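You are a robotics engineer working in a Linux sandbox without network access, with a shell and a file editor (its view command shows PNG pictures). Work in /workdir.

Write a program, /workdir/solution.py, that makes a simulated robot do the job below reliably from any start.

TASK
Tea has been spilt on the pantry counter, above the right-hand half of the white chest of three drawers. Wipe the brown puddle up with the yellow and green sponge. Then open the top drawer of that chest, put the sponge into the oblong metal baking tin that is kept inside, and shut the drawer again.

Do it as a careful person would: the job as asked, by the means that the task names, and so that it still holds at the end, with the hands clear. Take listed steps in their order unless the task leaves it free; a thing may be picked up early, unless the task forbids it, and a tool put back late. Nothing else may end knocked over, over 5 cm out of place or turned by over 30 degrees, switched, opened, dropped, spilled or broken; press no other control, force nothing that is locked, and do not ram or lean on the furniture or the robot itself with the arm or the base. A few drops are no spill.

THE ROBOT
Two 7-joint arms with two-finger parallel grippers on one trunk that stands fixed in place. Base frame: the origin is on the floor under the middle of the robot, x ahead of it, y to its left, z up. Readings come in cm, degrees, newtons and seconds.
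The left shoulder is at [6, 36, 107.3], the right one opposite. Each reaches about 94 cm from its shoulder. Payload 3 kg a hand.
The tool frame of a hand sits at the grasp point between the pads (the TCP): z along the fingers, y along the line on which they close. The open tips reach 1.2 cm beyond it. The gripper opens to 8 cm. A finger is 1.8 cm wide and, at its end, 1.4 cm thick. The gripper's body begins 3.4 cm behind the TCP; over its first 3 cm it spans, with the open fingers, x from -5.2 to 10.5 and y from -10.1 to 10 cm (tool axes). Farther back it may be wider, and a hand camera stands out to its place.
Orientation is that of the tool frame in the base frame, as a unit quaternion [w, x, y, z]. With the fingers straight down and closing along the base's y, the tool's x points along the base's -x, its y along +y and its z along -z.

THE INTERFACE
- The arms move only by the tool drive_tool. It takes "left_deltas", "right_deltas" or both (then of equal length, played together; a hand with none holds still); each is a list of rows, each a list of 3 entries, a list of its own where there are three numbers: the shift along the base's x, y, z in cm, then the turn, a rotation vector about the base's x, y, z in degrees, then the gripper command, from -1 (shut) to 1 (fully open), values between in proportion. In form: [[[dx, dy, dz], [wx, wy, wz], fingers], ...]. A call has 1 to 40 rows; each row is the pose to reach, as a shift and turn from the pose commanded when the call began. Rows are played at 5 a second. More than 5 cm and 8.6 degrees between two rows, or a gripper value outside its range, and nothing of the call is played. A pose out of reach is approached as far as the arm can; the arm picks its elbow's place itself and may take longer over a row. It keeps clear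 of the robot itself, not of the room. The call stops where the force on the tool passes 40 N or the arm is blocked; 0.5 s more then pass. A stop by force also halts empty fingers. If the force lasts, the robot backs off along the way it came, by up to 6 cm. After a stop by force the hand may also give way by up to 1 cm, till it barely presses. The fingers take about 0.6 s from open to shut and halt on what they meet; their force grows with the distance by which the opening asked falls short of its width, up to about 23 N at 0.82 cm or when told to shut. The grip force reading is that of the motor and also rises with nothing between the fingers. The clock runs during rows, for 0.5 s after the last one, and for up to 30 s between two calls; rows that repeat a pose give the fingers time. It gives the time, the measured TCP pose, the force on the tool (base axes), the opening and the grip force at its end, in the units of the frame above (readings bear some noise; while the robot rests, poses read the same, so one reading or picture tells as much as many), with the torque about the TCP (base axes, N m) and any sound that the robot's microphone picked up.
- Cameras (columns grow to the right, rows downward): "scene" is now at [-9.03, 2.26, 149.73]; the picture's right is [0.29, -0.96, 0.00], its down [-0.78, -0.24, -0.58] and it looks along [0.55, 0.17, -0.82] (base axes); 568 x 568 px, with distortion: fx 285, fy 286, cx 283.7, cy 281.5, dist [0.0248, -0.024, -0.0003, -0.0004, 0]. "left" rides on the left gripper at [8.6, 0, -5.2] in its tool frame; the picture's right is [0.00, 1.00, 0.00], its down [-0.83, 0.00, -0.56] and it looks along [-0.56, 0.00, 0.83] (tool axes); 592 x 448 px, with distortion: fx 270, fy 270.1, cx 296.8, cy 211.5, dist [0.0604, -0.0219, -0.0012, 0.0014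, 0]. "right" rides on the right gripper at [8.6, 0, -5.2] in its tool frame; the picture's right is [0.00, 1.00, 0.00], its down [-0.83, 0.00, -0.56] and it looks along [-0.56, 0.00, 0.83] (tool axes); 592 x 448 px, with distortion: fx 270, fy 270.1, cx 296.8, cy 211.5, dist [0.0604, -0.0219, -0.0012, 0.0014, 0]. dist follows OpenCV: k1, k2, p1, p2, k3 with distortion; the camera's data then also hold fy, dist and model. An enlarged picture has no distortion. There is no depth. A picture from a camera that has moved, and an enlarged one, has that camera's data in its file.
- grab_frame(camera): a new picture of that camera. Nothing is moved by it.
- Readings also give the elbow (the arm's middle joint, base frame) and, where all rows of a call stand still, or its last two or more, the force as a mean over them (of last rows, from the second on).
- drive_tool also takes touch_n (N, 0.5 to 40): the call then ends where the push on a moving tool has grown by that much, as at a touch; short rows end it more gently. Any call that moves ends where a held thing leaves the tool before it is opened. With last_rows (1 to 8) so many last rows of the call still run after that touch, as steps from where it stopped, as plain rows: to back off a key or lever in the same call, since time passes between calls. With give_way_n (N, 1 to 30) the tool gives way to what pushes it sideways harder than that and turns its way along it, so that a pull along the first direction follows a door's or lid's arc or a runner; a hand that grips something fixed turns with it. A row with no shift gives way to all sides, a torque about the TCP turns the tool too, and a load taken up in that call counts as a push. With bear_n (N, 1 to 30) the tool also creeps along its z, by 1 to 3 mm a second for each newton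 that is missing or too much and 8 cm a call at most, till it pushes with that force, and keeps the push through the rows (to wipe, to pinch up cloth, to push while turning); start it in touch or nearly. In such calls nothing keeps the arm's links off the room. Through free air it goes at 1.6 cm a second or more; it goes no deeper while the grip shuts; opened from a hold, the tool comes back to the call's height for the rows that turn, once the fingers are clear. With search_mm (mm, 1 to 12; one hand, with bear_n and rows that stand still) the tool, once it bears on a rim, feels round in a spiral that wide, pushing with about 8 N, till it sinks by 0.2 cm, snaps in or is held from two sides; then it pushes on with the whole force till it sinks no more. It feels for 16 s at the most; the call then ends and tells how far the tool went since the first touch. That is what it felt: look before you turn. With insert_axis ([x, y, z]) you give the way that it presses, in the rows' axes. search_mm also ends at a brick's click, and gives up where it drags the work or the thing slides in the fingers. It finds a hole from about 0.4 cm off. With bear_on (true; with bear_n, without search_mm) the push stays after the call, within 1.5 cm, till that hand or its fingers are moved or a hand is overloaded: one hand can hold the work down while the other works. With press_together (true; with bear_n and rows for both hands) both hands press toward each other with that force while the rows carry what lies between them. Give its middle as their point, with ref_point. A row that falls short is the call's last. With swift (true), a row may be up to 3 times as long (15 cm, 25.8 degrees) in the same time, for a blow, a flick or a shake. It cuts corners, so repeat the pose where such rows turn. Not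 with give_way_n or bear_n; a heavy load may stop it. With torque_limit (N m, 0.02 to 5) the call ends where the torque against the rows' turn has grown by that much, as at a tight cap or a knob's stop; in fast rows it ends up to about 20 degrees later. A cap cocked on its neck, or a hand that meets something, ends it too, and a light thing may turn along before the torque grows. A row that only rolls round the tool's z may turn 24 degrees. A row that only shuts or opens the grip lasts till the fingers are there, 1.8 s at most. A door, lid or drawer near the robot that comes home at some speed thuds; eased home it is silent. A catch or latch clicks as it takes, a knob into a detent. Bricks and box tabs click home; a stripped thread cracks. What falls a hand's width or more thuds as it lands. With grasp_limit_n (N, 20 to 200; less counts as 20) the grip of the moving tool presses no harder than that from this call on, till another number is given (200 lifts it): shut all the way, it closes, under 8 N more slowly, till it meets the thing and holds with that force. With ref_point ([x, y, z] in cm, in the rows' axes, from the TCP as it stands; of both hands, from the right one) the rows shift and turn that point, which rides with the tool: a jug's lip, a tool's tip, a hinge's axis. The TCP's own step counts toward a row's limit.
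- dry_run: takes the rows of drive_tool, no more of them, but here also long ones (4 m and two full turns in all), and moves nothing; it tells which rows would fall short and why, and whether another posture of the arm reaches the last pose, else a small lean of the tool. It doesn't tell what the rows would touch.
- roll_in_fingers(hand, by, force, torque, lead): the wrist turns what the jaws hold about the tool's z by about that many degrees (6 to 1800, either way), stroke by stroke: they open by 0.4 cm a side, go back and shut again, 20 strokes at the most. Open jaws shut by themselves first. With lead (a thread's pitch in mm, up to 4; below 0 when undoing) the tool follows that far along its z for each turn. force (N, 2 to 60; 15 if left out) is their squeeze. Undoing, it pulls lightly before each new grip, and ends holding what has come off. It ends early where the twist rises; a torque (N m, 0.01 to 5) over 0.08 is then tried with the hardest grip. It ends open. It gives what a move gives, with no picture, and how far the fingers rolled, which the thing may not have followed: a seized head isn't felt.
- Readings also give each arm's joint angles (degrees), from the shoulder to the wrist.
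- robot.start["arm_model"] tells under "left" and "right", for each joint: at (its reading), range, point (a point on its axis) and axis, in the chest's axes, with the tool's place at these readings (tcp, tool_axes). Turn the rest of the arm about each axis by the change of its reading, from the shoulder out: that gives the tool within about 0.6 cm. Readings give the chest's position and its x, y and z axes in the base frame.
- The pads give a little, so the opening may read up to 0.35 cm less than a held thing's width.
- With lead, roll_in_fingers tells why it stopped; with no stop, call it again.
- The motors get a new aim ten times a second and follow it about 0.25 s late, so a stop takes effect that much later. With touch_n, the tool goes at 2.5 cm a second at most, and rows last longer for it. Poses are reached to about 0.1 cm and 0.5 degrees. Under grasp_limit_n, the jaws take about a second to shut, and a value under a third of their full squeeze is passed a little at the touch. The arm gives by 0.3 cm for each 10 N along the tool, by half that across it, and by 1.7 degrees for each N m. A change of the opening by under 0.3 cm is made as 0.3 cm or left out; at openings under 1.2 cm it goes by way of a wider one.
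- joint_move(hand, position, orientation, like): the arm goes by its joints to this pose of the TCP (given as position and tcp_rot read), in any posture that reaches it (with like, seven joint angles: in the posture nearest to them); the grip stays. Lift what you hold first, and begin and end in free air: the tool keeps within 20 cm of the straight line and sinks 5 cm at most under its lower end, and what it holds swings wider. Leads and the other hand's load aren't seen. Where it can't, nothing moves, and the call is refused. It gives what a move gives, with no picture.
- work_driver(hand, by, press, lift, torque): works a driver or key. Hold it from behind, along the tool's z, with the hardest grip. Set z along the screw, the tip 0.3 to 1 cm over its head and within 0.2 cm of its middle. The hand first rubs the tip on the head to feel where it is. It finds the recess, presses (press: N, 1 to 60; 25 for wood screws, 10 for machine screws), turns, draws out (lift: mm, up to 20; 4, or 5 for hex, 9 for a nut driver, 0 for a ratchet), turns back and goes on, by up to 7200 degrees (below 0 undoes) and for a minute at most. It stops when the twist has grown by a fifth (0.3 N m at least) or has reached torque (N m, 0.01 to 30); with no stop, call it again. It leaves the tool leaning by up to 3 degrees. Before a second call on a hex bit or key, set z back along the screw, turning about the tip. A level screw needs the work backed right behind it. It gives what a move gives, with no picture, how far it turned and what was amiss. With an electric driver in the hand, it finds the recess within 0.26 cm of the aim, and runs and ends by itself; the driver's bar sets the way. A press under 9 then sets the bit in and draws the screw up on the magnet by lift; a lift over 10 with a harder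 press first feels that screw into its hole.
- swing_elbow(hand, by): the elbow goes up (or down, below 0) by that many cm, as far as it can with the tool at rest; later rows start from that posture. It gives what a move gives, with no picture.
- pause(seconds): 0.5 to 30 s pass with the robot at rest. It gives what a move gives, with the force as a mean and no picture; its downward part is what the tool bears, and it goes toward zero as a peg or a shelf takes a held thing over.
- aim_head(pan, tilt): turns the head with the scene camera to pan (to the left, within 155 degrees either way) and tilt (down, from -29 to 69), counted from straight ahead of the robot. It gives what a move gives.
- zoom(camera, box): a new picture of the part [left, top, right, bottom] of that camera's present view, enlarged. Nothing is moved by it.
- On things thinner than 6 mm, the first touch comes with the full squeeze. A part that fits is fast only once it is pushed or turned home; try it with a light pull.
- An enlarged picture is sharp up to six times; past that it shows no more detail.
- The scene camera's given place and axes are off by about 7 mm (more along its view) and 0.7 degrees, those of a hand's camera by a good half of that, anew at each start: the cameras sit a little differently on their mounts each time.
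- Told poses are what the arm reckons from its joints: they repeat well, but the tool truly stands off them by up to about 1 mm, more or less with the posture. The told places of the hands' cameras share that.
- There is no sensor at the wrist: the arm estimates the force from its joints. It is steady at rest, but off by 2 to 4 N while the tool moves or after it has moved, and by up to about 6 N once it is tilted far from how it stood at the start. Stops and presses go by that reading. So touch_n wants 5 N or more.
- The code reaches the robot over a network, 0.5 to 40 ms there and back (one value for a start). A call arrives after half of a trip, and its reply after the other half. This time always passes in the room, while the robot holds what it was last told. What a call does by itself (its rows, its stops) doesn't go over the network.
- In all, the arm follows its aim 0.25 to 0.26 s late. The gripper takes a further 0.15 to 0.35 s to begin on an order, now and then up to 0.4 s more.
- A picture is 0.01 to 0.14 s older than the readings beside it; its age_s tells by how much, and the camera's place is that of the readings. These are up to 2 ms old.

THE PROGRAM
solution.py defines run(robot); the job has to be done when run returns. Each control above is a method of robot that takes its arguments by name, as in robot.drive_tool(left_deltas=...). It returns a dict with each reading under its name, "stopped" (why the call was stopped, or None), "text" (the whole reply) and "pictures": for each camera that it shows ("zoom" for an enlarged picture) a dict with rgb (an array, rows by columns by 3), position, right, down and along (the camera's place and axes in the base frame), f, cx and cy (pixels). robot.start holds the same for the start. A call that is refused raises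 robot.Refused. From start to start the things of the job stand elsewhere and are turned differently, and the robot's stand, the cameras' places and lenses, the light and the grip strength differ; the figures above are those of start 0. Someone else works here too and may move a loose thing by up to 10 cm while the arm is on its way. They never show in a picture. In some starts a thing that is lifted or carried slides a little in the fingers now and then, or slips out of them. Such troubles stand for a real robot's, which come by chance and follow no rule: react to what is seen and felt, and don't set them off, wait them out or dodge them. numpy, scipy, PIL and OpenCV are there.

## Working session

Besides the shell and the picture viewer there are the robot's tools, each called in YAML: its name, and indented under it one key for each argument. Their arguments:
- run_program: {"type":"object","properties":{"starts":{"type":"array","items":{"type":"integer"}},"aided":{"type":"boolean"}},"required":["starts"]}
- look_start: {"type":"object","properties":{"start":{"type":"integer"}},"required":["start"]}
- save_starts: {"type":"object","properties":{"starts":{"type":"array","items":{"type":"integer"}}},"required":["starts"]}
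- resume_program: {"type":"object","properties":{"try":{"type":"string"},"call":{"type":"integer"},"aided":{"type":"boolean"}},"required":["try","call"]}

Start 0 reads:
time_s: 0.0
left_position: [54.17, 26.87, 119.02]
left_tcp_rot: [0.0, 0.0, 1.0, 0.0]
left_ft_force: [0.0, 0.0, 0.0]
left_torque: [0.0, 0.0, 0.0]
left_gripper_width: 8.0
left_gripper_force: 0.0
left_joint angles: [5.4, -13.0, 4.8, 115.5, 1.1, 77.5, 9.9]
left_elbow: [6.8, 35.2, 139.9]
right_position: [60.98, -22.54, 114.26]
right_tcp_rot: [0.0, 0.0, 1.0, 0.0]
right_ft_force: [0.0, 0.0, 0.0]
right_torque: [0.0, 0.0, 0.0]
right_gripper_width: 8.0
right_gripper_force: 0.1
right_joint angles: [8.7, 0.9, 5.0, 106.8, -0.1, 72.3, 13.8]
right_elbow: [14.5, -34.0, 138.8]
chest position: [-0.01, -0.02, 107.28]
chest axes: [[1.0, 0.0002, 0.0], [-0.0002, 1.0, 0.0], [0.0, 0.0, 1.0]]
head pan, tilt: [17.1, 54.7]
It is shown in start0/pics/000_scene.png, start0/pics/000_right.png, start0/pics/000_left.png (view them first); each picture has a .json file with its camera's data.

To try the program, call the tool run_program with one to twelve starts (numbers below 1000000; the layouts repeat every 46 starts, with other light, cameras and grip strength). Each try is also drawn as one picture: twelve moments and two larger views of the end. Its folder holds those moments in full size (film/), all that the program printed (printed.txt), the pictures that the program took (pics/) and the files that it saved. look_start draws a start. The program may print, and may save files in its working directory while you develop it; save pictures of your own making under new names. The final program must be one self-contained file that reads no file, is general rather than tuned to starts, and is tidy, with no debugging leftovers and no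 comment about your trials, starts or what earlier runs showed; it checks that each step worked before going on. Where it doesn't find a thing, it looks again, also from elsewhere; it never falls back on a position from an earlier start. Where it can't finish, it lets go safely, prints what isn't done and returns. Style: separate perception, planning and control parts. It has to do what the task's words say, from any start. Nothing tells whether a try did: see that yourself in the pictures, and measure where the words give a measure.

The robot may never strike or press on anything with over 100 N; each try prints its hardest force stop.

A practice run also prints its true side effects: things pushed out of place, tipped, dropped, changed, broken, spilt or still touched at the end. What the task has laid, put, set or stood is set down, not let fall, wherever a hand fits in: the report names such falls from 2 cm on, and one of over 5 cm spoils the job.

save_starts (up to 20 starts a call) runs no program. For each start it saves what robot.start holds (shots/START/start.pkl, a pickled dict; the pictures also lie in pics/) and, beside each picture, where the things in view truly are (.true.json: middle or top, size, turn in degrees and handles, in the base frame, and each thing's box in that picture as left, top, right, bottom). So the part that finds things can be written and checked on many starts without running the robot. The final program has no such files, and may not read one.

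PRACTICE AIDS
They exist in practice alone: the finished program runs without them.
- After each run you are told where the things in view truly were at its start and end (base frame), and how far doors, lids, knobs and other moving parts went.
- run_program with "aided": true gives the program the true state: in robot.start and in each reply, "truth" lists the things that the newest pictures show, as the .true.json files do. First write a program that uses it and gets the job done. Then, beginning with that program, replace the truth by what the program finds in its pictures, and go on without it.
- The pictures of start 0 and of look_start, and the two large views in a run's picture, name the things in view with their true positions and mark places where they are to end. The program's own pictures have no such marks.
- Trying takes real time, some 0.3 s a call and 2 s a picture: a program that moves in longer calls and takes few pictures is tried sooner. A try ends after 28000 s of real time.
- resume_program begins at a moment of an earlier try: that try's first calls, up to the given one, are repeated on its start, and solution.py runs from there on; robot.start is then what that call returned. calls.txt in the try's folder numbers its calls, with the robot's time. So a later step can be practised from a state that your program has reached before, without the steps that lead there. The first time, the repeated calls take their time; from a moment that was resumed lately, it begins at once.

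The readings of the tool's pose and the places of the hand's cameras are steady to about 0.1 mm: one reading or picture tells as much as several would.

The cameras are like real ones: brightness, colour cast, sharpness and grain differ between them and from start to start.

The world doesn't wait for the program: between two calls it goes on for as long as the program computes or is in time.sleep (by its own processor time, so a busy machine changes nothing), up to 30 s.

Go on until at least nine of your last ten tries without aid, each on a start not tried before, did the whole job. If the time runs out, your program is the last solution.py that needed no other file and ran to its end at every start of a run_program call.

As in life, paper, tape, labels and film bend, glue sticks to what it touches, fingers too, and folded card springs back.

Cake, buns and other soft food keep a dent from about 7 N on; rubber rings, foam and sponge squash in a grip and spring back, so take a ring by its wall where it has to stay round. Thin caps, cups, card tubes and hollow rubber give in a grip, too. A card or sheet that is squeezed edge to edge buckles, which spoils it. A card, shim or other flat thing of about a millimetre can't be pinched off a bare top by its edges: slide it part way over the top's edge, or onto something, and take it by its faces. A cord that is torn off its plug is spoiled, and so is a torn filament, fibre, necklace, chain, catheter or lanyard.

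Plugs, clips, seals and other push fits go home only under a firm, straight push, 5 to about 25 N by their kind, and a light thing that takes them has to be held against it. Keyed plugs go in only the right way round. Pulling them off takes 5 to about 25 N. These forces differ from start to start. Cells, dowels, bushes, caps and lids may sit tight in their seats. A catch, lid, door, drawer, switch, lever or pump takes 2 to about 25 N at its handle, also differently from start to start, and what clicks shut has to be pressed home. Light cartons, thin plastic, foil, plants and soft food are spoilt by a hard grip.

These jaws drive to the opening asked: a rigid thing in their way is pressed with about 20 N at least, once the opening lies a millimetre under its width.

```bash
cd /workdir; ls -laR . | head -60; cat start0/pics/*.json; nproc; free -g; python3 -c "import cv2, scipy, numpy; print(cv2.__version__, scipy.__version__, numpy.__version__)"
```

```text
.:
total 16
drwxr-xr-x  4 agent agent 4096 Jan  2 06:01 .
drwxr-xr-x 22 root  root  4096 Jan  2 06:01 ..
drwxr-xr-x  2 agent agent 4096 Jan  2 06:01 pics
drwxr-xr-x  3 agent agent 4096 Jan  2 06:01 start0

./pics:
total 8
drwxr-xr-x 2 agent agent 4096 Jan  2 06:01 .
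drwxr-xr-x 4 agent agent 4096 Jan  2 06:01 ..

./start0:
total 12
drwxr-xr-x 3 agent agent 4096 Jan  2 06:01 .
drwxr-xr-x 4 agent agent 4096 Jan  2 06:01 ..
drwxr-xr-x 2 agent agent 4096 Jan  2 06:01 pics

./start0/pics:
total 1324
drwxr-xr-x 2 agent agent   4096 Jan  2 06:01 .
drwxr-xr-x 3 agent agent   4096 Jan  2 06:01 ..
-rw-r--r-- 1 agent agent    270 Jan  1  1970 000_left.json
-rw-r--r-- 1 agent agent 425238 Jan  1  1970 000_left.png
-rw-r--r-- 1 agent agent    273 Jan  1  1970 000_right.json
-rw-r--r-- 1 agent agent 383869 Jan  1  1970 000_right.png
-rw-r--r-- 1 agent agent    273 Jan  1  1970 000_scene.json
-rw-r--r-- 1 agent agent 523502 Jan  1  1970 000_scene.png
{"position": [45.46, 26.83, 124.18], "right": [-0.002, 1.0, -0.0002], "down": [0.8267, 0.0018, 0.5627], "along": [0.5627, 0.001, -0.8267], "f": 270.0, "cx": 296.8, "cy": 211.5, "fy": 270.1, "dist": [0.0604, -0.0219, -0.0012, 0.0014, 0], "model": "radial", "age_s": 0.05}{"position": [52.4, -22.48, 119.41], "right": [-0.0024, 1.0, -0.0003], "down": [0.8273, 0.0021, 0.5617], "along": [0.5617, 0.0011, -0.8273], "f": 270.0, "cx": 296.8, "cy": 211.5, "fy": 270.1, "dist": [0.0604, -0.0219, -0.0012, 0.0014, 0], "model": "radial", "age_s": 0.046}{"position": [-9.03, 2.26, 149.73], "right": [0.2938, -0.9559, 0.0], "down": [-0.7806, -0.2399, -0.5772], "along": [0.5517, 0.1696, -0.8166], "f": 285.0, "cx": 283.7, "cy": 281.5, "fy": 286.0, "dist": [0.0248, -0.024, -0.0003, -0.0004, 0], "model": "radial", "age_s": 0.05}2
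               total        used        free      shared  buff/cache   available
Mem:               3           0           3           0           0           3
Swap:              0           0           0
4.12.0 1.16.1 2.3.5
```

View /workdir/start0/pics/000_scene.png

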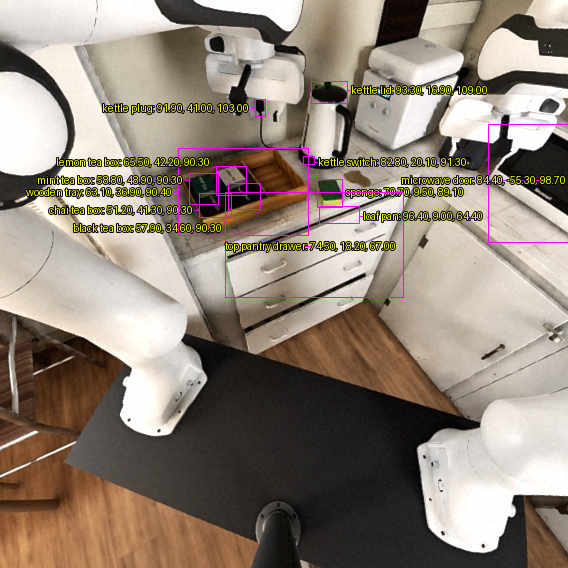

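View /workdir/start0/pics/000_right.png

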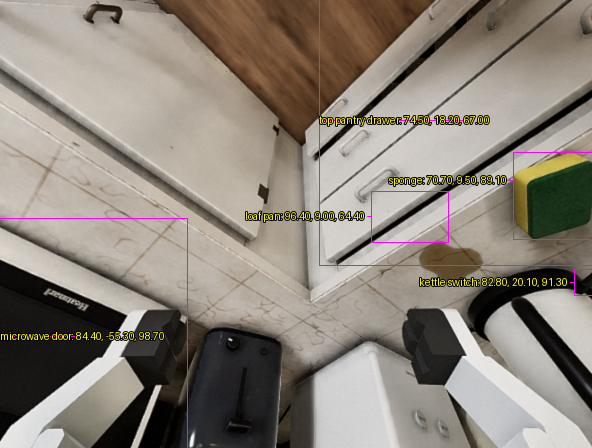

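View /workdir/start0/pics/000_left.png

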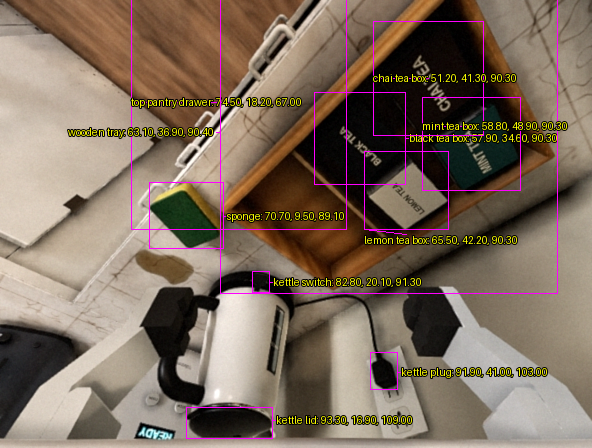

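save_starts:
  starts: [0,1,2,3,4,5,6,7,8,9,10,11,12,13,14,15,16,17,18,19]

```text
shots/0: start.pkl, pics/000_scene.true.json, pics/000_right.true.json, pics/000_left.true.json
shots/1: start.pkl, pics/000_scene.true.json, pics/000_right.true.json, pics/000_left.true.json
shots/2: start.pkl, pics/000_scene.true.json, pics/000_right.true.json, pics/000_left.true.json
shots/3: start.pkl, pics/000_scene.true.json, pics/000_right.true.json, pics/000_left.true.json
shots/4: start.pkl, pics/000_scene.true.json, pics/000_right.true.json, pics/000_left.true.json
shots/5: start.pkl, pics/000_scene.true.json, pics/000_right.true.json, pics/000_left.true.json
shots/6: start.pkl, pics/000_scene.true.json, pics/000_right.true.json, pics/000_left.true.json
shots/7: start.pkl, pics/000_scene.true.json, pics/000_right.true.json, pics/000_left.true.json
shots/8: start.pkl, pics/000_scene.true.json, pics/000_right.true.json, pics/000_left.true.json
shots/9: start.pkl, pics/000_scene.true.json, pics/000_right.true.json, pics/000_left.true.json
shots/10: start.pkl, pics/000_scene.true.json, pics/000_right.true.json, pics/000_left.true.json
shots/11: start.pkl, pics/000_scene.true.json, pics/000_right.true.json, pics/000_left.true.json
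shots/12: start.pkl, pics/000_scene.true.json, pics/000_right.true.json, pics/000_left.true.json
shots/13: start.pkl, pics/000_scene.true.json, pics/000_right.true.json, pics/000_left.true.json
shots/14: start.pkl, pics/000_scene.true.json, pics/000_right.true.json, pics/000_left.true.json
shots/15: start.pkl, pics/000_scene.true.json, pics/000_right.true.json, pics/000_left.true.json
shots/16: start.pkl, pics/000_scene.true.json, pics/000_right.true.json, pics/000_left.true.json
shots/17: start.pkl, pics/000_scene.true.json, pics/000_right.true.json, pics/000_left.true.json
shots/18: start.pkl, pics/000_scene.true.json, pics/000_right.true.json, pics/000_left.true.json
shots/19: start.pkl, pics/000_scene.true.json, pics/000_right.true.json, pics/000_left.true.json
```

look_start:
  start: 1

```text
time_s: 0.0
left_position: [40.9, -3.28, 112.08]
left_tcp_rot: [0.0, 0.0, 1.0, 0.001]
left_ft_force: [0.0, 0.0, 0.0]
left_torque: [0.0, 0.0, 0.0]
left_gripper_width: 8.02
left_gripper_force: 0.1
left_joint angles: [40.8, -5.7, 7.3, 117.7, 0.7, 68.0, 47.8]
left_elbow: [9.1, 31.9, 139.6]
right_position: [39.76, -53.34, 111.1]
right_tcp_rot: [0.001, 0.001, 1.0, 0.002]
right_ft_force: [0.0, 0.0, 0.0]
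right_torque: [0.0, 0.0, 0.0]
right_gripper_width: 8.02
right_gripper_force: 0.1
right_joint angles: [-24.5, -31.6, -2.4, 143.6, -1.2, 68.0, -26.0]
right_elbow: [-2.81, -32.4, 138.51]
chest position: [-0.03, -0.01, 107.3]
chest axes: [[1.0, 0.0, 0.0], [0.0, 1.0, 0.0], [0.0, 0.0, 1.0]]
head pan, tilt: [-23.8, 54.1]
pictures: runs/002_start1/pics/000_scene.png, runs/002_start1/pics/000_right.png, runs/002_start1/pics/000_left.png
```

save_starts:
  starts: [20,21,22,23,24,25,26,27,28,29,30,31,32,33]

```text
shots/20: start.pkl, pics/000_scene.true.json, pics/000_right.true.json, pics/000_left.true.json
shots/21: start.pkl, pics/000_scene.true.json, pics/000_right.true.json, pics/000_left.true.json
shots/22: start.pkl, pics/000_scene.true.json, pics/000_right.true.json, pics/000_left.true.json
shots/23: start.pkl, pics/000_scene.true.json, pics/000_right.true.json, pics/000_left.true.json
shots/24: start.pkl, pics/000_scene.true.json, pics/000_right.true.json, pics/000_left.true.json
shots/25: start.pkl, pics/000_scene.true.json, pics/000_right.true.json, pics/000_left.true.json
shots/26: start.pkl, pics/000_scene.true.json, pics/000_right.true.json, pics/000_left.true.json
shots/27: start.pkl, pics/000_scene.true.json, pics/000_right.true.json, pics/000_left.true.json
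shots/28: start.pkl, pics/000_scene.true.json, pics/000_right.true.json, pics/000_left.true.json
shots/29: start.pkl, pics/000_scene.true.json, pics/000_right.true.json, pics/000_left.true.json
shots/30: start.pkl, pics/000_scene.true.json, pics/000_right.true.json, pics/000_left.true.json
shots/31: start.pkl, pics/000_scene.true.json, pics/000_right.true.json, pics/000_left.true.json
shots/32: start.pkl, pics/000_scene.true.json, pics/000_right.true.json, pics/000_left.true.json
shots/33: start.pkl, pics/000_scene.true.json, pics/000_right.true.json, pics/000_left.true.json
```

```bash
cd /workdir; cat shots/0/pics/000_scene.true.json; echo; python3 -c "
import pickle
s=pickle.load(open('shots/0/start.pkl','rb'))
for k,v in s.items():
    if k=='pictures':
        for c,p in v.items(): print(c,{kk:(vv if kk!='rgb' else vv.shape) for kk,vv in p.items()})
    else: print(k,repr(v))
"
```

```text
{"time_s": 0.0, "things": [{"name": "sponge", "centre": [70.7, 9.5, 89.1], "corners": [[76.0, 8.7, 90.4], [73.4, 14.1, 89.2], [65.4, 10.2, 87.8], [68.0, 4.8, 89.2]], "top_z": 90.7, "box": [317, 179, 342, 207]}, {"name": "top pantry drawer", "centre": [74.5, 18.2, 67.0], "handles": [[48.9, 21.3, 70.2], [77.6, -7.5, 70.2]], "moves": "slides", "axis": [-0.71, -0.71, 0.0], "now": 0.0, "shut_open": [0.0, 29.6], "box": [225, 192, 403, 297]}, {"name": "loaf pan", "centre": [96.4, 9.0, 64.4], "size": [11.0, 22.0, 6.0], "yaw": -135.0, "tilt": 0, "foot_top_z": [61.4, 67.4], "box": [319, 206, 359, 223]}, {"name": "black tea box", "centre": [57.9, 34.6, 90.3], "size": [8.5, 7.0, 4.0], "yaw": -130.0, "tilt": 0, "foot_top_z": [88.3, 92.3], "box": [228, 183, 260, 209]}, {"name": "chai tea box", "centre": [51.2, 41.3, 90.3], "size": [8.5, 7.0, 4.0], "yaw": -136.0, "tilt": 0, "foot_top_z": [88.3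, 92.3], "box": [199, 193, 231, 217]}, {"name": "wooden tray", "centre": [63.1, 36.9, 90.4], "size": [24.0, 35.0, 5.8], "yaw": -135.0, "tilt": 0, "foot_top_z": [87.5, 93.3], "box": [178, 148, 308, 235]}, {"name": "lemon tea box", "centre": [65.5, 42.2, 90.3], "size": [8.5, 7.0, 4.0], "yaw": -133.0, "tilt": 0, "foot_top_z": [88.3, 92.3], "box": [216, 166, 246, 195]}, {"name": "mint tea box", "centre": [58.8, 48.9, 90.3], "size": [8.5, 7.0, 4.0], "yaw": -139.0, "tilt": 0, "foot_top_z": [88.3, 92.3], "box": [189, 173, 218, 204]}, {"name": "kettle switch", "centre": [82.8, 20.1, 91.3], "handles": [[82.3, 20.2, 91.7]], "moves": "turns", "axis": [-0.26, -0.97, 0.0], "pivot": [86.6, 19.1, 91.3], "now": 0.0, "shut_open": [0.0, 14.0], "box": [303, 156, 314, 164]}, {"name": "kettle lid", "centre": [93.3, 16.9, 109.0], "handles": [[94.5, 18.1, 111.3]], "moves": "turns", "axis": [0.71, -0.71, 0.0], "pivot": [89.2, 12.8, 109.0], "now": -0.0, "shut_open": [0.0, 82.0], "box": [311, 81, 347, 103]}, {"name": "kettle plug", "centre": [91.9, 41.0, 103.0], "size": [2.8, 3.4, 4.5], "yaw": -45.0, "tilt": 90, "foot_top_z": [101.3, 104.7], "box": [255, 99, 265, 116]}, {"name": "microwave door", "centre": [84.4, -55.3, 98.7], "handles": [[71.7, -63.2, 101.0]], "moves": "turns", "axis": [0.0, 0.0, -1.0], "pivot": [97.3, -43.7, 87.5], "now": 0.0, "shut_open": [0.0, 95.0], "box": [488, 124, 593, 242]}]}
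stopped None
text 'time_s: 0.0\nleft_position: [54.17, 26.87, 119.02]\nleft_tcp_rot: [0.0, 0.0, 1.0, 0.0]\nleft_ft_force: [0.0, 0.0, 0.0]\nleft_torque: [0.0, 0.0, 0.0]\nleft_gripper_width: 8.0\nleft_gripper_force: 0.0\nleft_joint angles: [5.4, -13.0, 4.8, 115.5, 1.1, 77.5, 9.9]\nleft_elbow: [6.8, 35.2, 139.9]\nright_position: [60.98, -22.54, 114.26]\nright_tcp_rot: [0.0, 0.0, 1.0, 0.0]\nright_ft_force: [0.0, 0.0, 0.0]\nright_torque: [0.0, 0.0, 0.0]\nright_gripper_width: 8.0\nright_gripper_force: 0.1\nright_joint angles: [8.7, 0.9, 5.0, 106.8, -0.1, 72.3, 13.8]\nright_elbow: [14.5, -34.0, 138.8]\nchest position: [-0.01, -0.02, 107.28]\nchest axes: [[1.0, 0.0002, 0.0], [-0.0002, 1.0, 0.0], [0.0, 0.0, 1.0]]\nhead pan, tilt: [17.1, 54.7]'
time_s 0.0
left_position [54.17, 26.87, 119.02]
left_tcp_rot [0.0, 0.0, 1.0, 0.0]
left_ft_force [0.0, 0.0, 0.0]
left_torque [0.0, 0.0, 0.0]
left_gripper_width 8.0
left_gripper_force 0.0
left_joint angles [5.4, -13.0, 4.8, 115.5, 1.1, 77.5, 9.9]
left_elbow [6.8, 35.2, 139.9]
right_position [60.98, -22.54, 114.26]
right_tcp_rot [0.0, 0.0, 1.0, 0.0]
right_ft_force [0.0, 0.0, 0.0]
right_torque [0.0, 0.0, 0.0]
right_gripper_width 8.0
right_gripper_force 0.1
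right_joint angles [8.7, 0.9, 5.0, 106.8, -0.1, 72.3, 13.8]
right_elbow [14.5, -34.0, 138.8]
chest position [-0.01, -0.02, 107.28]
chest axes [[1.0, 0.0002, 0.0], [-0.0002, 1.0, 0.0], [0.0, 0.0, 1.0]]
head pan, tilt [17.1, 54.7]
scene {'position': array([ -9.03,   2.26, 149.73]), 'right': array([ 0.2938, -0.9559,  0.    ]), 'down': array([-0.7806, -0.2399, -0.5772]), 'along': array([ 0.5517,  0.1696, -0.8166]), 'f': 285.0, 'cx': 283.7, 'cy': 281.5, 'fy': 286.0, 'dist': array([ 0.0248, -0.024 , -0.0003, -0.0004,  0.    ]), 'model': 'radial', 'age_s': 0.05, 'rgb': (568, 568, 3)}
right {'position': array([ 52.4 , -22.48, 119.41]), 'right': array([-2.4e-03,  1.0e+00, -3.0e-04]), 'down': array([0.8273, 0.0021, 0.5617]), 'along': array([ 0.5617,  0.0011, -0.8273]), 'f': 270.0, 'cx': 296.8, 'cy': 211.5, 'fy': 270.1, 'dist': array([ 0.0604, -0.0219, -0.0012,  0.0014,  0.    ]), 'model': 'radial', 'age_s': 0.046, 'rgb': (448, 592, 3)}
left {'position': array([ 45.46,  26.83, 124.18]), 'right': array([-2.e-03,  1.e+00, -2.e-04]), 'down': array([0.8267, 0.0018, 0.5627]), 'along': array([ 0.5627,  0.001 , -0.8267]), 'f': 270.0, 'cx': 296.8, 'cy': 211.5, 'fy': 270.1, 'dist': array([ 0.0604, -0.0219, -0.0012,  0.0014,  0.    ]), 'model': 'radial', 'age_s': 0.05, 'rgb': (448, 592, 3)}
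arm_model {'left': {'at': [5.41, -13.04, 4.79, 115.45, 1.12, 77.53, 9.85], 'range': [[-164.0, 164.0], [-99.0, 99.0], [-164.0, 164.0], [6.0, 174.0], [-164.0, 164.0], [-33.0, 179.0], [-209.0, 119.0]], 'point': [[6.0, 36.0, 0.0], [6.0, 36.0, 0.0], [-1.1, 36.67, 30.78], [6.81, 35.23, 32.64], [45.48, 28.36, 32.41], [45.48, 28.36, 32.41], [54.15, 26.86, 21.72]], 'axis': [[0.0, 0.0, -1.0], [0.0943, 0.9955, 0.0], [0.2247, -0.0213, -0.9742], [0.175, 0.9844, 0.0189], [-0.9621, 0.1669, 0.2156], [0.1709, 0.9853, -0.0002], [-0.0002, 0.0002, 1.0]], 'slides': [False, False, False, False, False, False, False], 'tcp': [54.15, 26.85, 11.72], 'tool_axes': [[-1.0, -0.0002, -0.0002], [-0.0002, 1.0, -0.0002], [0.0002, -0.0002, -1.0]]}, 'right': {'at': [8.75, 0.86, 5.03, 106.85, -0.08, 72.34, 13.79], 'range': [[-164.0, 164.0], [-99.0, 99.0], [-164.0, 164.0], [6.0, 174.0], [-164.0, 164.0], [-33.0, 179.0], [-209.0, 119.0]], 'point': [[6.0, -36.0, 0.0], [6.0, -36.0, 0.0], [6.47, -35.93, 31.6], [14.48, -33.96, 31.47], [52.44, -24.65, 27.66], [52.44, -24.65, 27.66], [60.98, -22.55, 16.95]], 'axis': [[0.0, 0.0, 1.0], [-0.1521, 0.9884, 0.0], [0.0148, 0.0023, 0.9999], [-0.2382, 0.9712, 0.0013], [0.9251, 0.2273, -0.3041], [-0.2387, 0.9711, -0.0001], [-0.0007, -0.0003, -1.0]], 'slides': [False, False, False, False, False, False, False], 'tcp': [60.97, -22.55, 6.95], 'tool_axes': [[-1.0, -0.0004, 0.0007], [-0.0004, 1.0, -0.0003], [-0.0007, -0.0003, -1.0]]}}
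```

View /workdir/runs/002_start1/pics/000_scene.png

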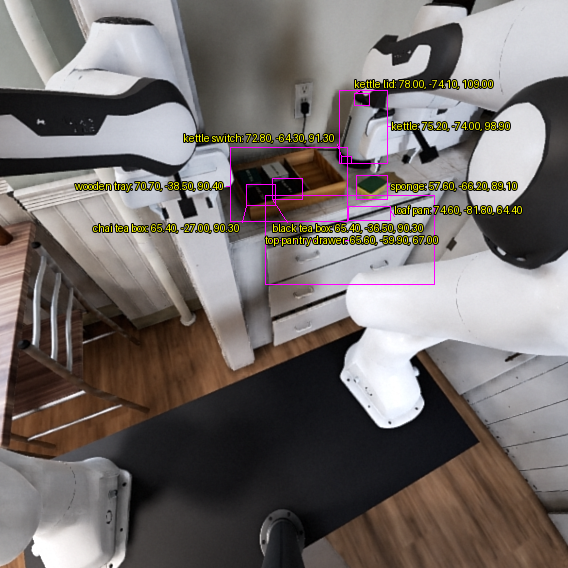

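```bash
cd /workdir; cat > tab.py <<'E'
import pickle,json,glob,numpy as np,os,sys
for s in sorted(int(x) for x in os.listdir('shots')):
    st=pickle.load(open(f'shots/{s}/start.pkl','rb'))
    T={}
    for f in glob.glob(f'shots/{s}/pics/*.true.json'):
        for t in json.load(open(f))['things']: T[t['name']]=t
    d=T.get('top pantry drawer'); sp=T.get('sponge'); lp=T.get('loaf pan')
    ax=np.array(d['axis']); ang=np.degrees(np.arctan2(-ax[1],-ax[0]))
    h=np.array(d['handles']); hm=h.mean(0)
    n=-ax/np.linalg.norm(ax); l=np.array([-n[1],n[0],0])
    def loc(p): 
        p=np.array(p)-hm; return np.round([p@n,p@l,p[2]+hm[2]],1)
    print(s,'ang %.0f'%ang,'hm',hm.round(1),'L',st['left_position'],'R',st['right_position'],st['head pan, tilt'])
    if sp:
        c=np.array(sp['corners']); e=c[1]-c[2]; 
        print('     sponge',sp['centre'],loc(sp['centre']),'yaw %.0f'%((np.degrees(np.arctan2(e[1],e[0]))-ang)%180), np.linalg.norm(e).round(1),np.linalg.norm(c[0]-c[1]).round(1), 'pan',loc(lp['centre']) if lp else None, (lp['yaw']-ang)%180 if lp else None, lp['size'] if lp else None, 'tray',loc(T['wooden tray']['centre']) if 'wooden tray' in T else None, 'kettle', loc(T['kettle lid']['centre']) if 'kettle lid' in T else None, 'sw', loc(T['kettle switch']['centre']) if 'kettle switch' in T else None)
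    else: print('    no sponge', list(T))
E
python3 tab.py
```

```text
0 ang 45 hm [63.2  6.9 70.2] L [54.17, 26.87, 119.02] R [60.98, -22.54, 114.26] [17.1, 54.7]
     sponge [70.7, 9.5, 89.1] [ 7.1 -3.4 89.1] yaw 161 9.0 6.1 pan [ 24.9 -22.   64.4] 0.0 [11.0, 22.0, 6.0] tray [21.1 21.3 90.4] kettle [ 28.3 -14.2 109. ] sw [23.2 -4.5 91.3]
1 ang -0 hm [ 49.6 -59.8  70.2] L [40.9, -3.28, 112.08] R [39.76, -53.34, 111.1] [-23.8, 54.1]
     sponge [57.6, -66.2, 89.1] [ 8.  -6.4 89.1] yaw 109 9.0 6.2 pan [ 25.  -21.9  64.4] 0.0 [11.0, 22.0, 6.0] tray [21.1 21.4 90.4] kettle [ 28.4 -14.2 109. ] sw [23.2 -4.4 91.3]
2 ang -0 hm [ 49.6 -19.8  70.2] L [40.87, 3.71, 111.22] R [43.53, -42.92, 116.44] [-6.1, 51.7]
     sponge [57.3, -24.8, 89.1] [ 7.7 -4.9 89.1] yaw 177 9.0 6.2 pan [ 25.  -21.9  64.4] 0.0 [11.0, 22.0, 6.0] tray [21.1 21.4 90.4] kettle [ 28.4 -14.2 109. ] sw [23.2 -4.4 91.3]
3 ang 45 hm [56.2 21.  70.2] L [41.77, 46.73, 117.03] R [57.21, -4.55, 118.41] [16.0, 48.2]
     sponge [65.3, 24.3, 89.1] [ 8.7 -4.1 89.1] yaw 108 9.3 6.0 pan [ 25.  -22.   64.4] 0.0 [11.0, 22.0, 6.0] tray [21.1 21.4 90.4] kettle None sw [23.1 -4.5 91.3]
4 ang 45 hm [56.2 21.  70.2] L [47.12, 38.18, 115.52] R [48.51, -1.17, 116.84] [12.7, 47.4]
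     sponge [65.3, 21.6, 89.1] [ 6.9 -6.  89.1] yaw 103 9.0 6.2 pan [ 28.8 -22.6  64.4] 78.0 [11.0, 22.0, 6.0] tray [21.1 21.4 90.4] kettle [ 28.4 -14.2 109. ] sw [23.1 -4.5 91.3]
5 ang 45 hm [63.2 14.  70.2] L [59.96, 34.49, 112.2] R [57.54, -12.26, 108.57] [21.0, 54.8]
     sponge [69.8, 18.0, 89.1] [ 7.5 -1.8 89.1] yaw 91 6.2 9.0 pan [ 24.9 -22.   64.4] 0.0 [11.0, 22.0, 6.0] tray [21.1 21.3 90.4] kettle [ 28.3 -14.2 109. ] sw [23.2 -4.5 91.3]
6 ang 45 hm [63.2 14.  70.2] L [48.41, 38.82, 110.15] R [60.8, -14.39, 110.77] [10.3, 51.2]
     sponge [72.8, 15.9, 89.1] [ 8.1 -5.4 89.1] yaw 90 8.9 6.5 pan [ 28.8 -23.4  64.4] 94.0 [11.0, 22.0, 6.0] tray [21.1 21.3 90.4] kettle None sw [23.2 -4.5 91.3]
7 ang 45 hm [56.2 21.  70.2] L [43.8, 42.11, 114.16] R [40.9, -3.76, 110.95] [11.0, 49.8]
     sponge [65.5, 28.6, 89.1] [12.  -1.2 89.1] yaw 176 9.0 6.5 pan [ 25.  -22.   64.4] 0.0 [11.0, 22.0, 6.0] tray [21.1 21.4 90.4] kettle [ 28.4 -14.2 109. ] sw [23.1 -4.5 91.3]
8 ang 45 hm [63.2 14.  70.2] L [47.9, 37.91, 117.39] R [62.18, -16.38, 116.47] [23.7, 52.1]
     sponge [71.2, 17.2, 89.1] [ 7.9 -3.4 89.1] yaw 143 6.2 9.1 pan [ 24.9 -22.   64.4] 0.0 [11.0, 22.0, 6.0] tray [21.1 21.3 90.4] kettle None sw [23.2 -4.5 91.3]
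9 ang 45 hm [63.2 14.  70.2] L [52.69, 38.93, 112.16] R [65.64, -16.12, 110.67] [13.4, 50.0]
     sponge [72.9, 15.2, 89.1] [ 7.7 -6.  89.1] yaw 101 6.2 9.0 pan [ 24.9 -22.   64.4] 0.0 [11.0, 22.0, 6.0] tray [21.1 21.3 90.4] kettle [ 28.3 -14.2 109. ] sw [23.2 -4.5 91.3]
10 ang 45 hm [59.7 10.5 70.2] L [44.8, 25.54, 112.6] R [60.28, -19.92, 112.53] [7.5, 56.9]
     sponge [66.0, 14.5, 89.1] [ 7.3 -1.6 89.1] yaw 102 6.5 9.1 pan [ 25.  -22.   64.4] 0.0 [11.0, 22.0, 6.0] tray [21.1 21.4 90.4] kettle None sw [23.2 -4.6 91.3]
11 ang 45 hm [63.2 14.  70.2] L [47.92, 28.85, 110.27] R [48.28, -4.57, 112.44] [21.2, 42.1]
     sponge [72.9, 14.9, 89.1] [ 7.5 -6.2 89.1] yaw 143 6.5 9.1 pan [ 24.9 -22.   64.4] 0.0 [11.0, 22.0, 6.0] tray [21.1 21.3 90.4] kettle None sw [23.2 -4.5 91.3]
12 ang 45 hm [63.2 14.  70.2] L [54.55, 42.09, 115.05] R [57.1, -16.19, 119.19] [19.3, 53.9]
     sponge [72.4, 15.3, 89.1] [ 7.4 -5.6 89.1] yaw 175 6.2 9.0 pan [ 24.9 -22.   64.4] 0.0 [11.0, 22.0, 6.0] tray [21.1 21.3 90.4] kettle [ 28.3 -14.2 109. ] sw [23.2 -4.5 91.3]
13 ang 45 hm [56.2 21.  70.2] L [54.67, 41.21, 114.33] R [48.51, 1.65, 114.03] [20.1, 51.4]
     sponge [66.5, 25.5, 89.1] [10.5 -4.1 89.1] yaw 91 6.0 9.0 pan [ 29.3 -24.5  64.4] 94.0 [11.0, 22.0, 6.0] tray [21.1 21.4 90.4] kettle [ 28.4 -14.2 109. ] sw [23.1 -4.5 91.3]
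14 ang -0 hm [ 54.6 -14.8  70.2] L [33.48, 3.33, 116.22] R [48.03, -40.91, 111.68] [-3.1, 50.1]
     sponge [62.7, -18.9, 89.1] [ 8.1 -4.  89.1] yaw 151 6.2 9.1 pan [ 25.  -21.9  64.4] 0.0 [11.0, 22.0, 6.0] tray None kettle [ 28.4 -14.2 109. ] sw [23.2 -4.4 91.3]
15 ang 45 hm [56.2 21.  70.2] L [40.94, 42.52, 115.97] R [61.85, 0.52, 110.07] [11.6, 46.7]
     sponge [64.6, 22.3, 89.1] [ 6.9 -5.  89.1] yaw 135 6.0 8.9 pan [ 25.  -22.   64.4] 0.0 [11.0, 22.0, 6.0] tray [21.1 21.4 90.4] kettle [ 28.4 -14.2 109. ] sw [23.1 -4.5 91.3]
16 ang 45 hm [49.1 21.  70.2] L [45.42, 41.88, 114.08] R [48.34, 3.85, 115.91] [17.4, 52.8]
     sponge [56.9, 24.0, 89.1] [ 7.6 -3.4 89.1] yaw 104 6.2 9.0 pan [ 25.  -22.   64.4] 0.0 [11.0, 22.0, 6.0] tray [21.1 21.4 90.4] kettle [ 28.4 -14.2 109. ] sw [23.2 -4.6 91.3]
17 ang 45 hm [63.2 14.  70.2] L [43.37, 34.22, 113.95] R [54.19, -15.8, 111.38] [17.5, 45.0]
     sponge [73.0, 16.8, 89.1] [ 8.9 -4.9 89.1] yaw 171 6.2 9.0 pan [ 24.9 -22.   64.4] 0.0 [11.0, 22.0, 6.0] tray [21.1 21.3 90.4] kettle None sw None
18 ang 45 hm [63.2 14.  70.2] L [54.14, 37.75, 114.17] R [67.62, -10.53, 111.1] [22.1, 43.6]
     sponge [72.5, 14.4, 89.1] [ 6.8 -6.3 89.1] yaw 138 9.0 6.5 pan [ 24.9 -22.   64.4] 0.0 [11.0, 22.0, 6.0] tray [21.1 21.3 90.4] kettle [ 28.3 -14.2 109. ] sw [23.2 -4.5 91.3]
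19 ang 45 hm [63.2 14.  70.2] L [49.54, 38.64, 117.77] R [52.98, -13.27, 117.85] [17.6, 42.7]
     sponge [70.6, 15.3, 89.1] [ 6.1 -4.3 89.1] yaw 106 9.0 6.1 pan [ 29.2 -26.3  64.4] 89.0 [11.0, 22.0, 6.0] tray [21.1 21.3 90.4] kettle None sw [23.2 -4.5 91.3]
20 ang 45 hm [63.2 14.  70.2] L [57.0, 31.81, 115.82] R [61.13, -12.63, 111.09] [23.5, 46.3]
     sponge [73.5, 18.4, 89.1] [10.4 -4.1 89.1] yaw 90 5.9 9.0 pan [ 28.5 -25.6  64.4] 103.0 [11.0, 22.0, 6.0] tray [21.1 21.3 90.4] kettle [ 28.3 -14.2 109. ] sw [23.2 -4.5 91.3]
21 ang -0 hm [ 49.6 -19.8  70.2] L [51.48, 0.89, 118.93] R [46.45, -48.01, 115.28] [-15.0, 53.0]
     sponge [57.9, -21.6, 89.1] [ 8.3 -1.8 89.1] yaw 91 6.0 8.9 pan [ 25.  -21.9  64.4] 0.0 [11.0, 22.0, 6.0] tray [21.1 21.4 90.4] kettle [ 28.4 -14.2 109. ] sw None
22 ang 45 hm [63.2 14.  70.2] L [50.89, 33.33, 115.78] R [66.12, -15.99, 113.94] [15.5, 52.9]
     sponge [70.6, 15.1, 89.1] [ 6.  -4.4 89.1] yaw 173 6.0 9.0 pan [ 24.9 -22.   64.4] 0.0 [11.0, 22.0, 6.0] tray [21.1 21.3 90.4] kettle [ 28.3 -14.2 109. ] sw [23.2 -4.5 91.3]
23 ang 45 hm [56.2 21.  70.2] L [43.57, 35.53, 108.66] R [58.39, -6.6, 112.84] [24.5, 56.8]
     sponge [63.6, 23.5, 89.1] [ 7.  -3.5 89.1] yaw 153 6.1 9.0 pan [ 25.  -22.   64.4] 0.0 [11.0, 22.0, 6.0] tray [21.1 21.4 90.4] kettle [ 28.4 -14.2 109. ] sw [23.1 -4.5 91.3]
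24 ang 45 hm [63.2 14.  70.2] L [53.24, 34.83, 115.82] R [40.85, -4.17, 110.19] [10.3, 50.8]
     sponge [73.5, 18.4, 89.1] [10.4 -4.1 89.1] yaw 89 6.0 8.9 pan [ 28.8 -22.6  64.4] 99.0 [11.0, 22.0, 6.0] tray [21.1 21.3 90.4] kettle [ 28.3 -14.2 109. ] sw [23.2 -4.5 91.3]
25 ang 45 hm [63.2 14.  70.2] L [46.3, 29.27, 114.43] R [66.06, -14.45, 112.02] [24.2, 55.5]
     sponge [73.4, 14.4, 89.1] [ 7.5 -6.9 89.1] yaw 94 9.0 6.0 pan [ 24.9 -22.   64.4] 0.0 [11.0, 22.0, 6.0] tray [21.1 21.3 90.4] kettle None sw [23.2 -4.5 91.3]
26 ang 45 hm [56.2 21.  70.2] L [37.66, 37.28, 110.54] R [48.47, -1.9, 113.37] [26.2, 43.2]
     sponge [64.0, 23.7, 89.1] [ 7.4 -3.6 89.1] yaw 114 8.9 6.5 pan [ 25.  -22.   64.4] 0.0 [11.0, 22.0, 6.0] tray [21.1 21.4 90.4] kettle None sw [23.1 -4.5 91.3]
27 ang 45 hm [56.2 21.  70.2] L [46.06, 46.48, 118.09] R [53.33, -0.58, 109.36] [11.9, 48.6]
     sponge [64.6, 23.3, 89.1] [ 7.6 -4.3 89.1] yaw 90 9.0 6.1 pan [ 25.  -22.   64.4] 0.0 [11.0, 22.0, 6.0] tray [21.1 21.4 90.4] kettle [ 28.4 -14.2 109. ] sw [23.1 -4.5 91.3]
28 ang 45 hm [63.2 14.  70.2] L [46.07, 37.54, 110.82] R [53.36, -9.43, 114.47] [25.0, 49.6]
     sponge [74.0, 15.1, 89.1] [ 8.4 -6.8 89.1] yaw 101 9.0 6.2 pan [ 29.  -20.9  64.4] 85.0 [11.0, 22.0, 6.0] tray [21.1 21.3 90.4] kettle None sw [23.2 -4.5 91.3]
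29 ang 45 hm [59.7 17.5 70.2] L [45.19, 33.33, 118.72] R [40.89, -3.65, 108.63] [29.3, 51.6]
     sponge [68.7, 19.2, 89.1] [ 7.6 -5.2 89.1] yaw 150 9.0 6.2 pan [ 29.1 -24.7  64.4] 84.0 [11.0, 22.0, 6.0] tray [21.1 21.4 90.4] kettle None sw [23.2 -4.5 91.3]
30 ang 45 hm [56.2 21.  70.2] L [44.82, 38.61, 111.13] R [48.48, -1.83, 111.71] [18.9, 45.4]
     sponge [66.4, 23.3, 89.1] [ 8.8 -5.6 89.1] yaw 94 9.0 6.0 pan [ 25.  -22.   64.4] 0.0 [11.0, 22.0, 6.0] tray [21.1 21.4 90.4] kettle [ 28.4 -14.2 109. ] sw [23.1 -4.5 91.3]
31 ang 45 hm [63.2 14.  70.2] L [52.45, 30.58, 111.28] R [62.99, -12.02, 117.99] [14.4, 48.8]
     sponge [71.1, 15.9, 89.1] [ 6.9 -4.2 89.1] yaw 163 9.1 6.0 pan [ 24.9 -22.   64.4] 0.0 [11.0, 22.0, 6.0] tray [21.1 21.3 90.4] kettle [ 28.3 -14.2 109. ] sw [23.2 -4.5 91.3]
32 ang 45 hm [56.2 21.  70.2] L [37.47, 37.01, 115.26] R [40.67, -5.71, 110.65] [24.3, 47.1]
     sponge [66.5, 22.7, 89.1] [ 8.5 -6.1 89.1] yaw 103 9.0 6.0 pan [ 25.  -22.   64.4] 0.0 [11.0, 22.0, 6.0] tray [21.1 21.4 90.4] kettle None sw None
33 ang 45 hm [56.2 21.  70.2] L [36.49, 38.88, 111.1] R [58.03, 2.16, 111.54] [24.1, 47.2]
     sponge [65.9, 20.5, 89.1] [ 6.5 -7.2 89.1] yaw 176 9.0 6.2 pan [ 25.  -22.   64.4] 0.0 [11.0, 22.0, 6.0] tray [21.1 21.4 90.4] kettle [ 28.4 -14.2 109. ] sw [23.1 -4.5 91.3]
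```

```bash
cd /workdir; cat > mont.py <<'E'
import sys,pickle,numpy as np,cv2
cam=sys.argv[1]; ss=[int(x) for x in sys.argv[3:]]
ims=[]
for s in ss:
    st=pickle.load(open(f'shots/{s}/start.pkl','rb'))
    im=st['pictures'][cam]['rgb'][:,:,::-1].copy()
    if cam=='scene': im=im[:400]
    cv2.putText(im,str(s),(5,25),0,0.9,(0,0,255),2); ims.append(im)
while len(ims)%3: ims.append(ims[0]*0)
cv2.imwrite(sys.argv[2],np.vstack([np.hstack(ims[i:i+3]) for i in range(0,len(ims),3)]))
E
mkdir -p v; python3 mont.py scene v/m1.png 0 1 2 3 4 5 6 7 8 9 10 11
```

```text
(no output)
```

View /workdir/v/m1.png

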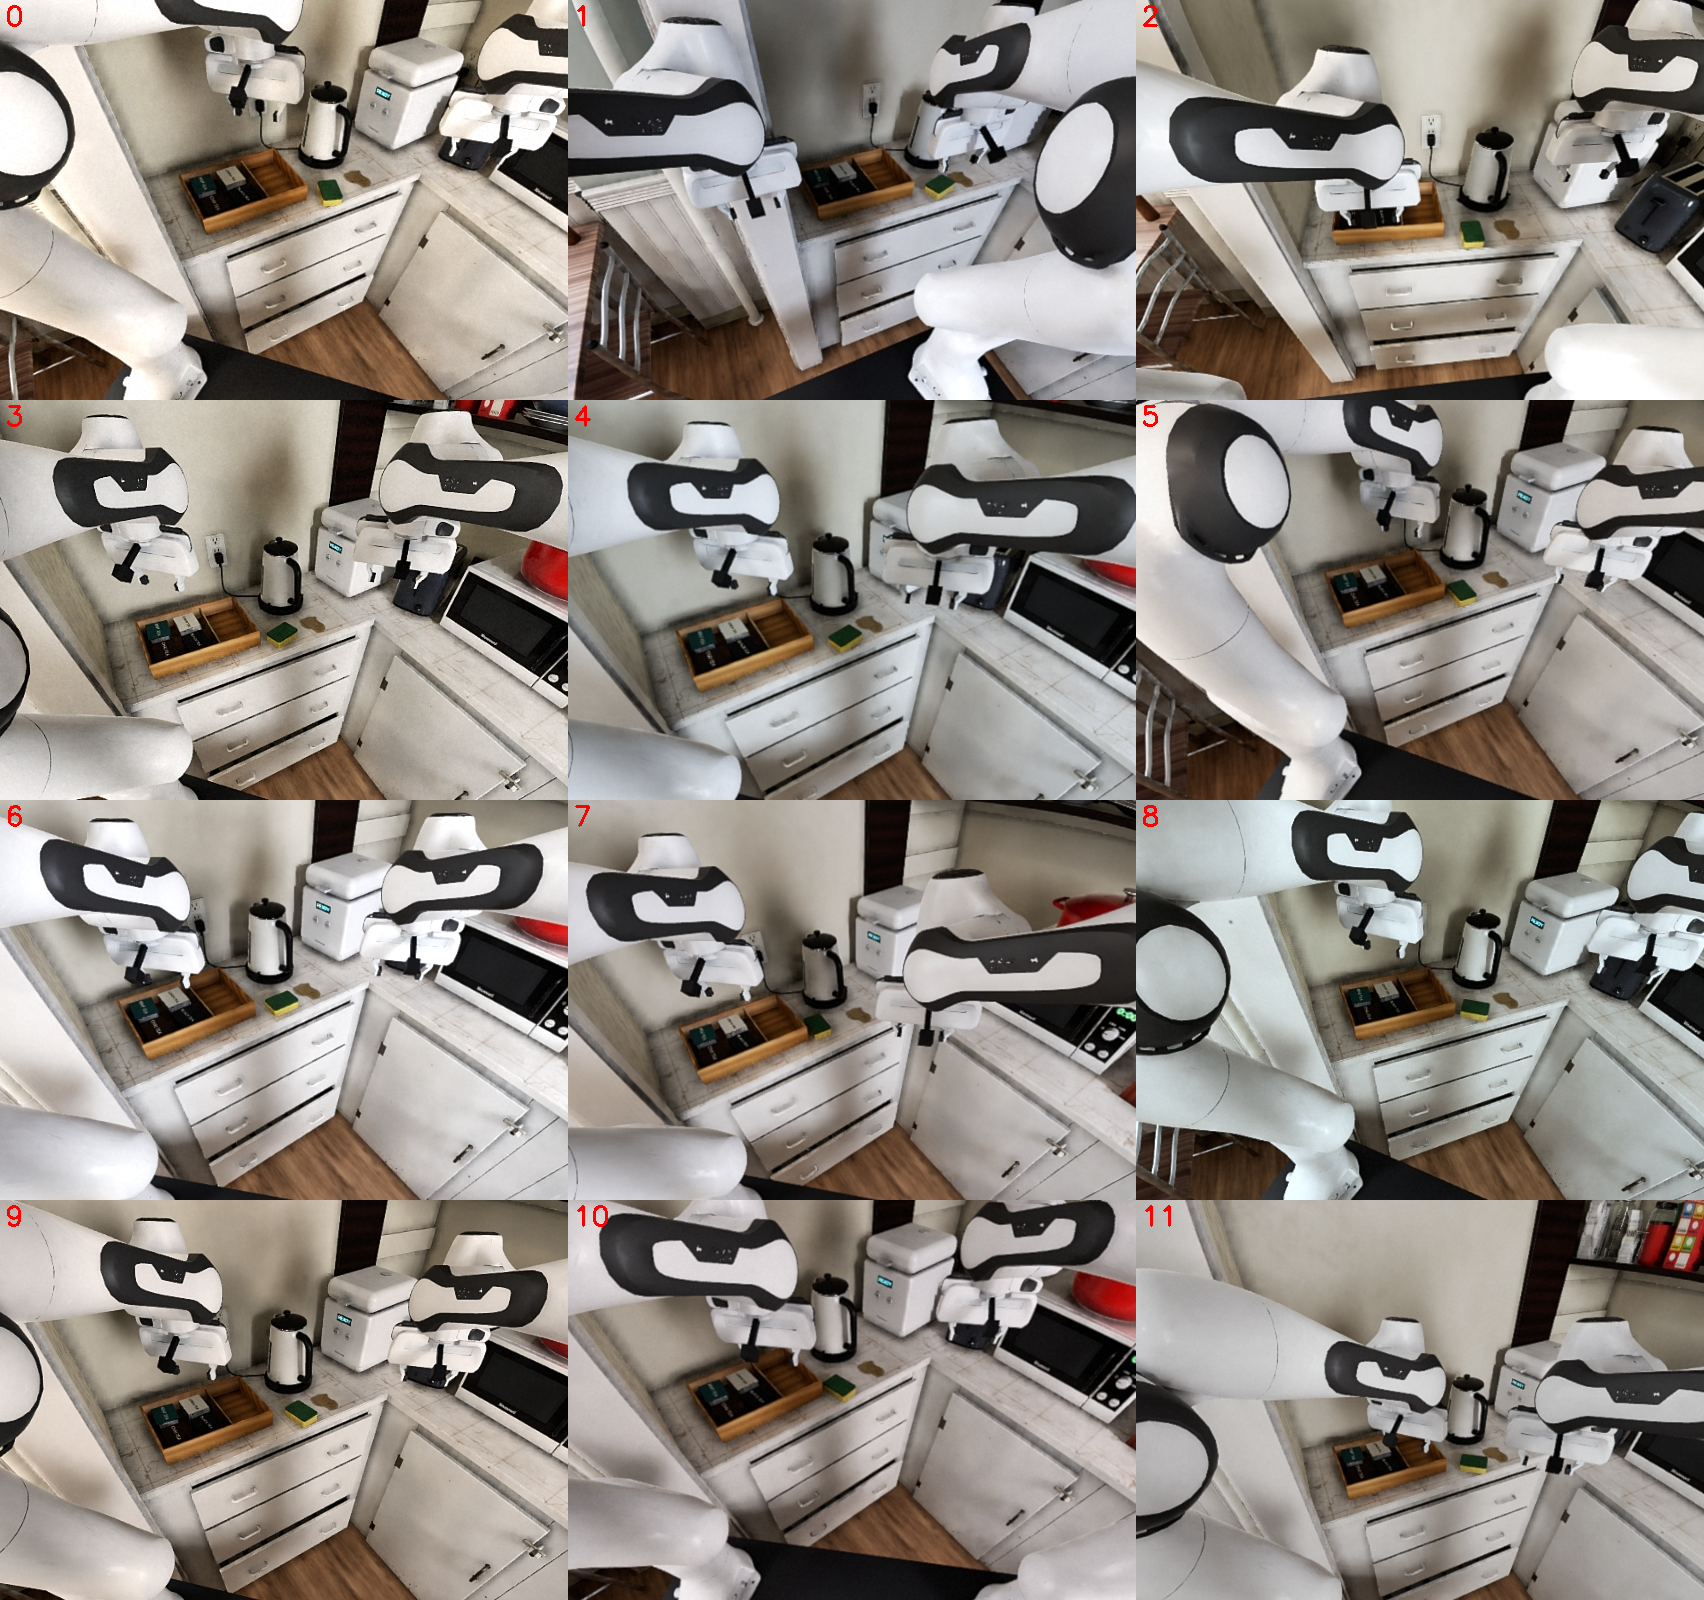

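```bash
cd /workdir; cat > solution.py <<'E'
import numpy as np, pickle, os, sys
from scipy.spatial.transform import Rotation as Rot
def R_of(q): return Rot.from_quat([q[1],q[2],q[3],q[0]]).as_matrix()
def q_of(R):
    q=Rot.from_matrix(R).as_quat(); return [float(q[3]),float(q[0]),float(q[1]),float(q[2])]
def run(robot):
    print(os.getcwd(), os.listdir('.'), sys.version)
    print([a for a in dir(robot) if not a.startswith('_')])
    pics=[]
    r=robot.start
    r=robot.joint_move(hand='left',position=[30,30,125],orientation=[0,0,1,0]); print(r['text'])
    r=robot.joint_move(hand='right',position=[35,-50,125],orientation=[0,0,1,0]); print(r['text'])
    for pan,tilt in [(-15,50),(-15,10),(35,20),(-60,20),(0,69),(-110,40),(110,40)]:
        r=robot.aim_head(pan=pan,tilt=tilt); print(r['text'], list(r['pictures']))
        pics.append(r['pictures'])
    r=robot.aim_head(pan=-20,tilt=50)
    for box in [[140,140,428,428],[284,140,428,284],[160,240,300,380]]:
        r=robot.zoom(camera='scene',box=box); print(r['text']); pics.append(r['pictures'])
        print({k:(v if k!='rgb' else v.shape) for k,v in r['pictures']['zoom'].items()})
    r=robot.dry_run(right_deltas=[[[10,10,-20],[0,0,0],1],[[0,10,-50],[0,-60,0],1],[[-15,10,-55],[0,-90,0],1]]); print(r)
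    r=robot.drive_tool(right_deltas=[[[2*i,3*i,-2*i],[0,0,0],1] for i in range(1,8)]); print(r['text'], list(r['pictures']), list(r))
    pics.append(r['pictures'])
    pickle.dump(pics,open('pics.pkl','wb'))
E
```

```text
(no output)
```

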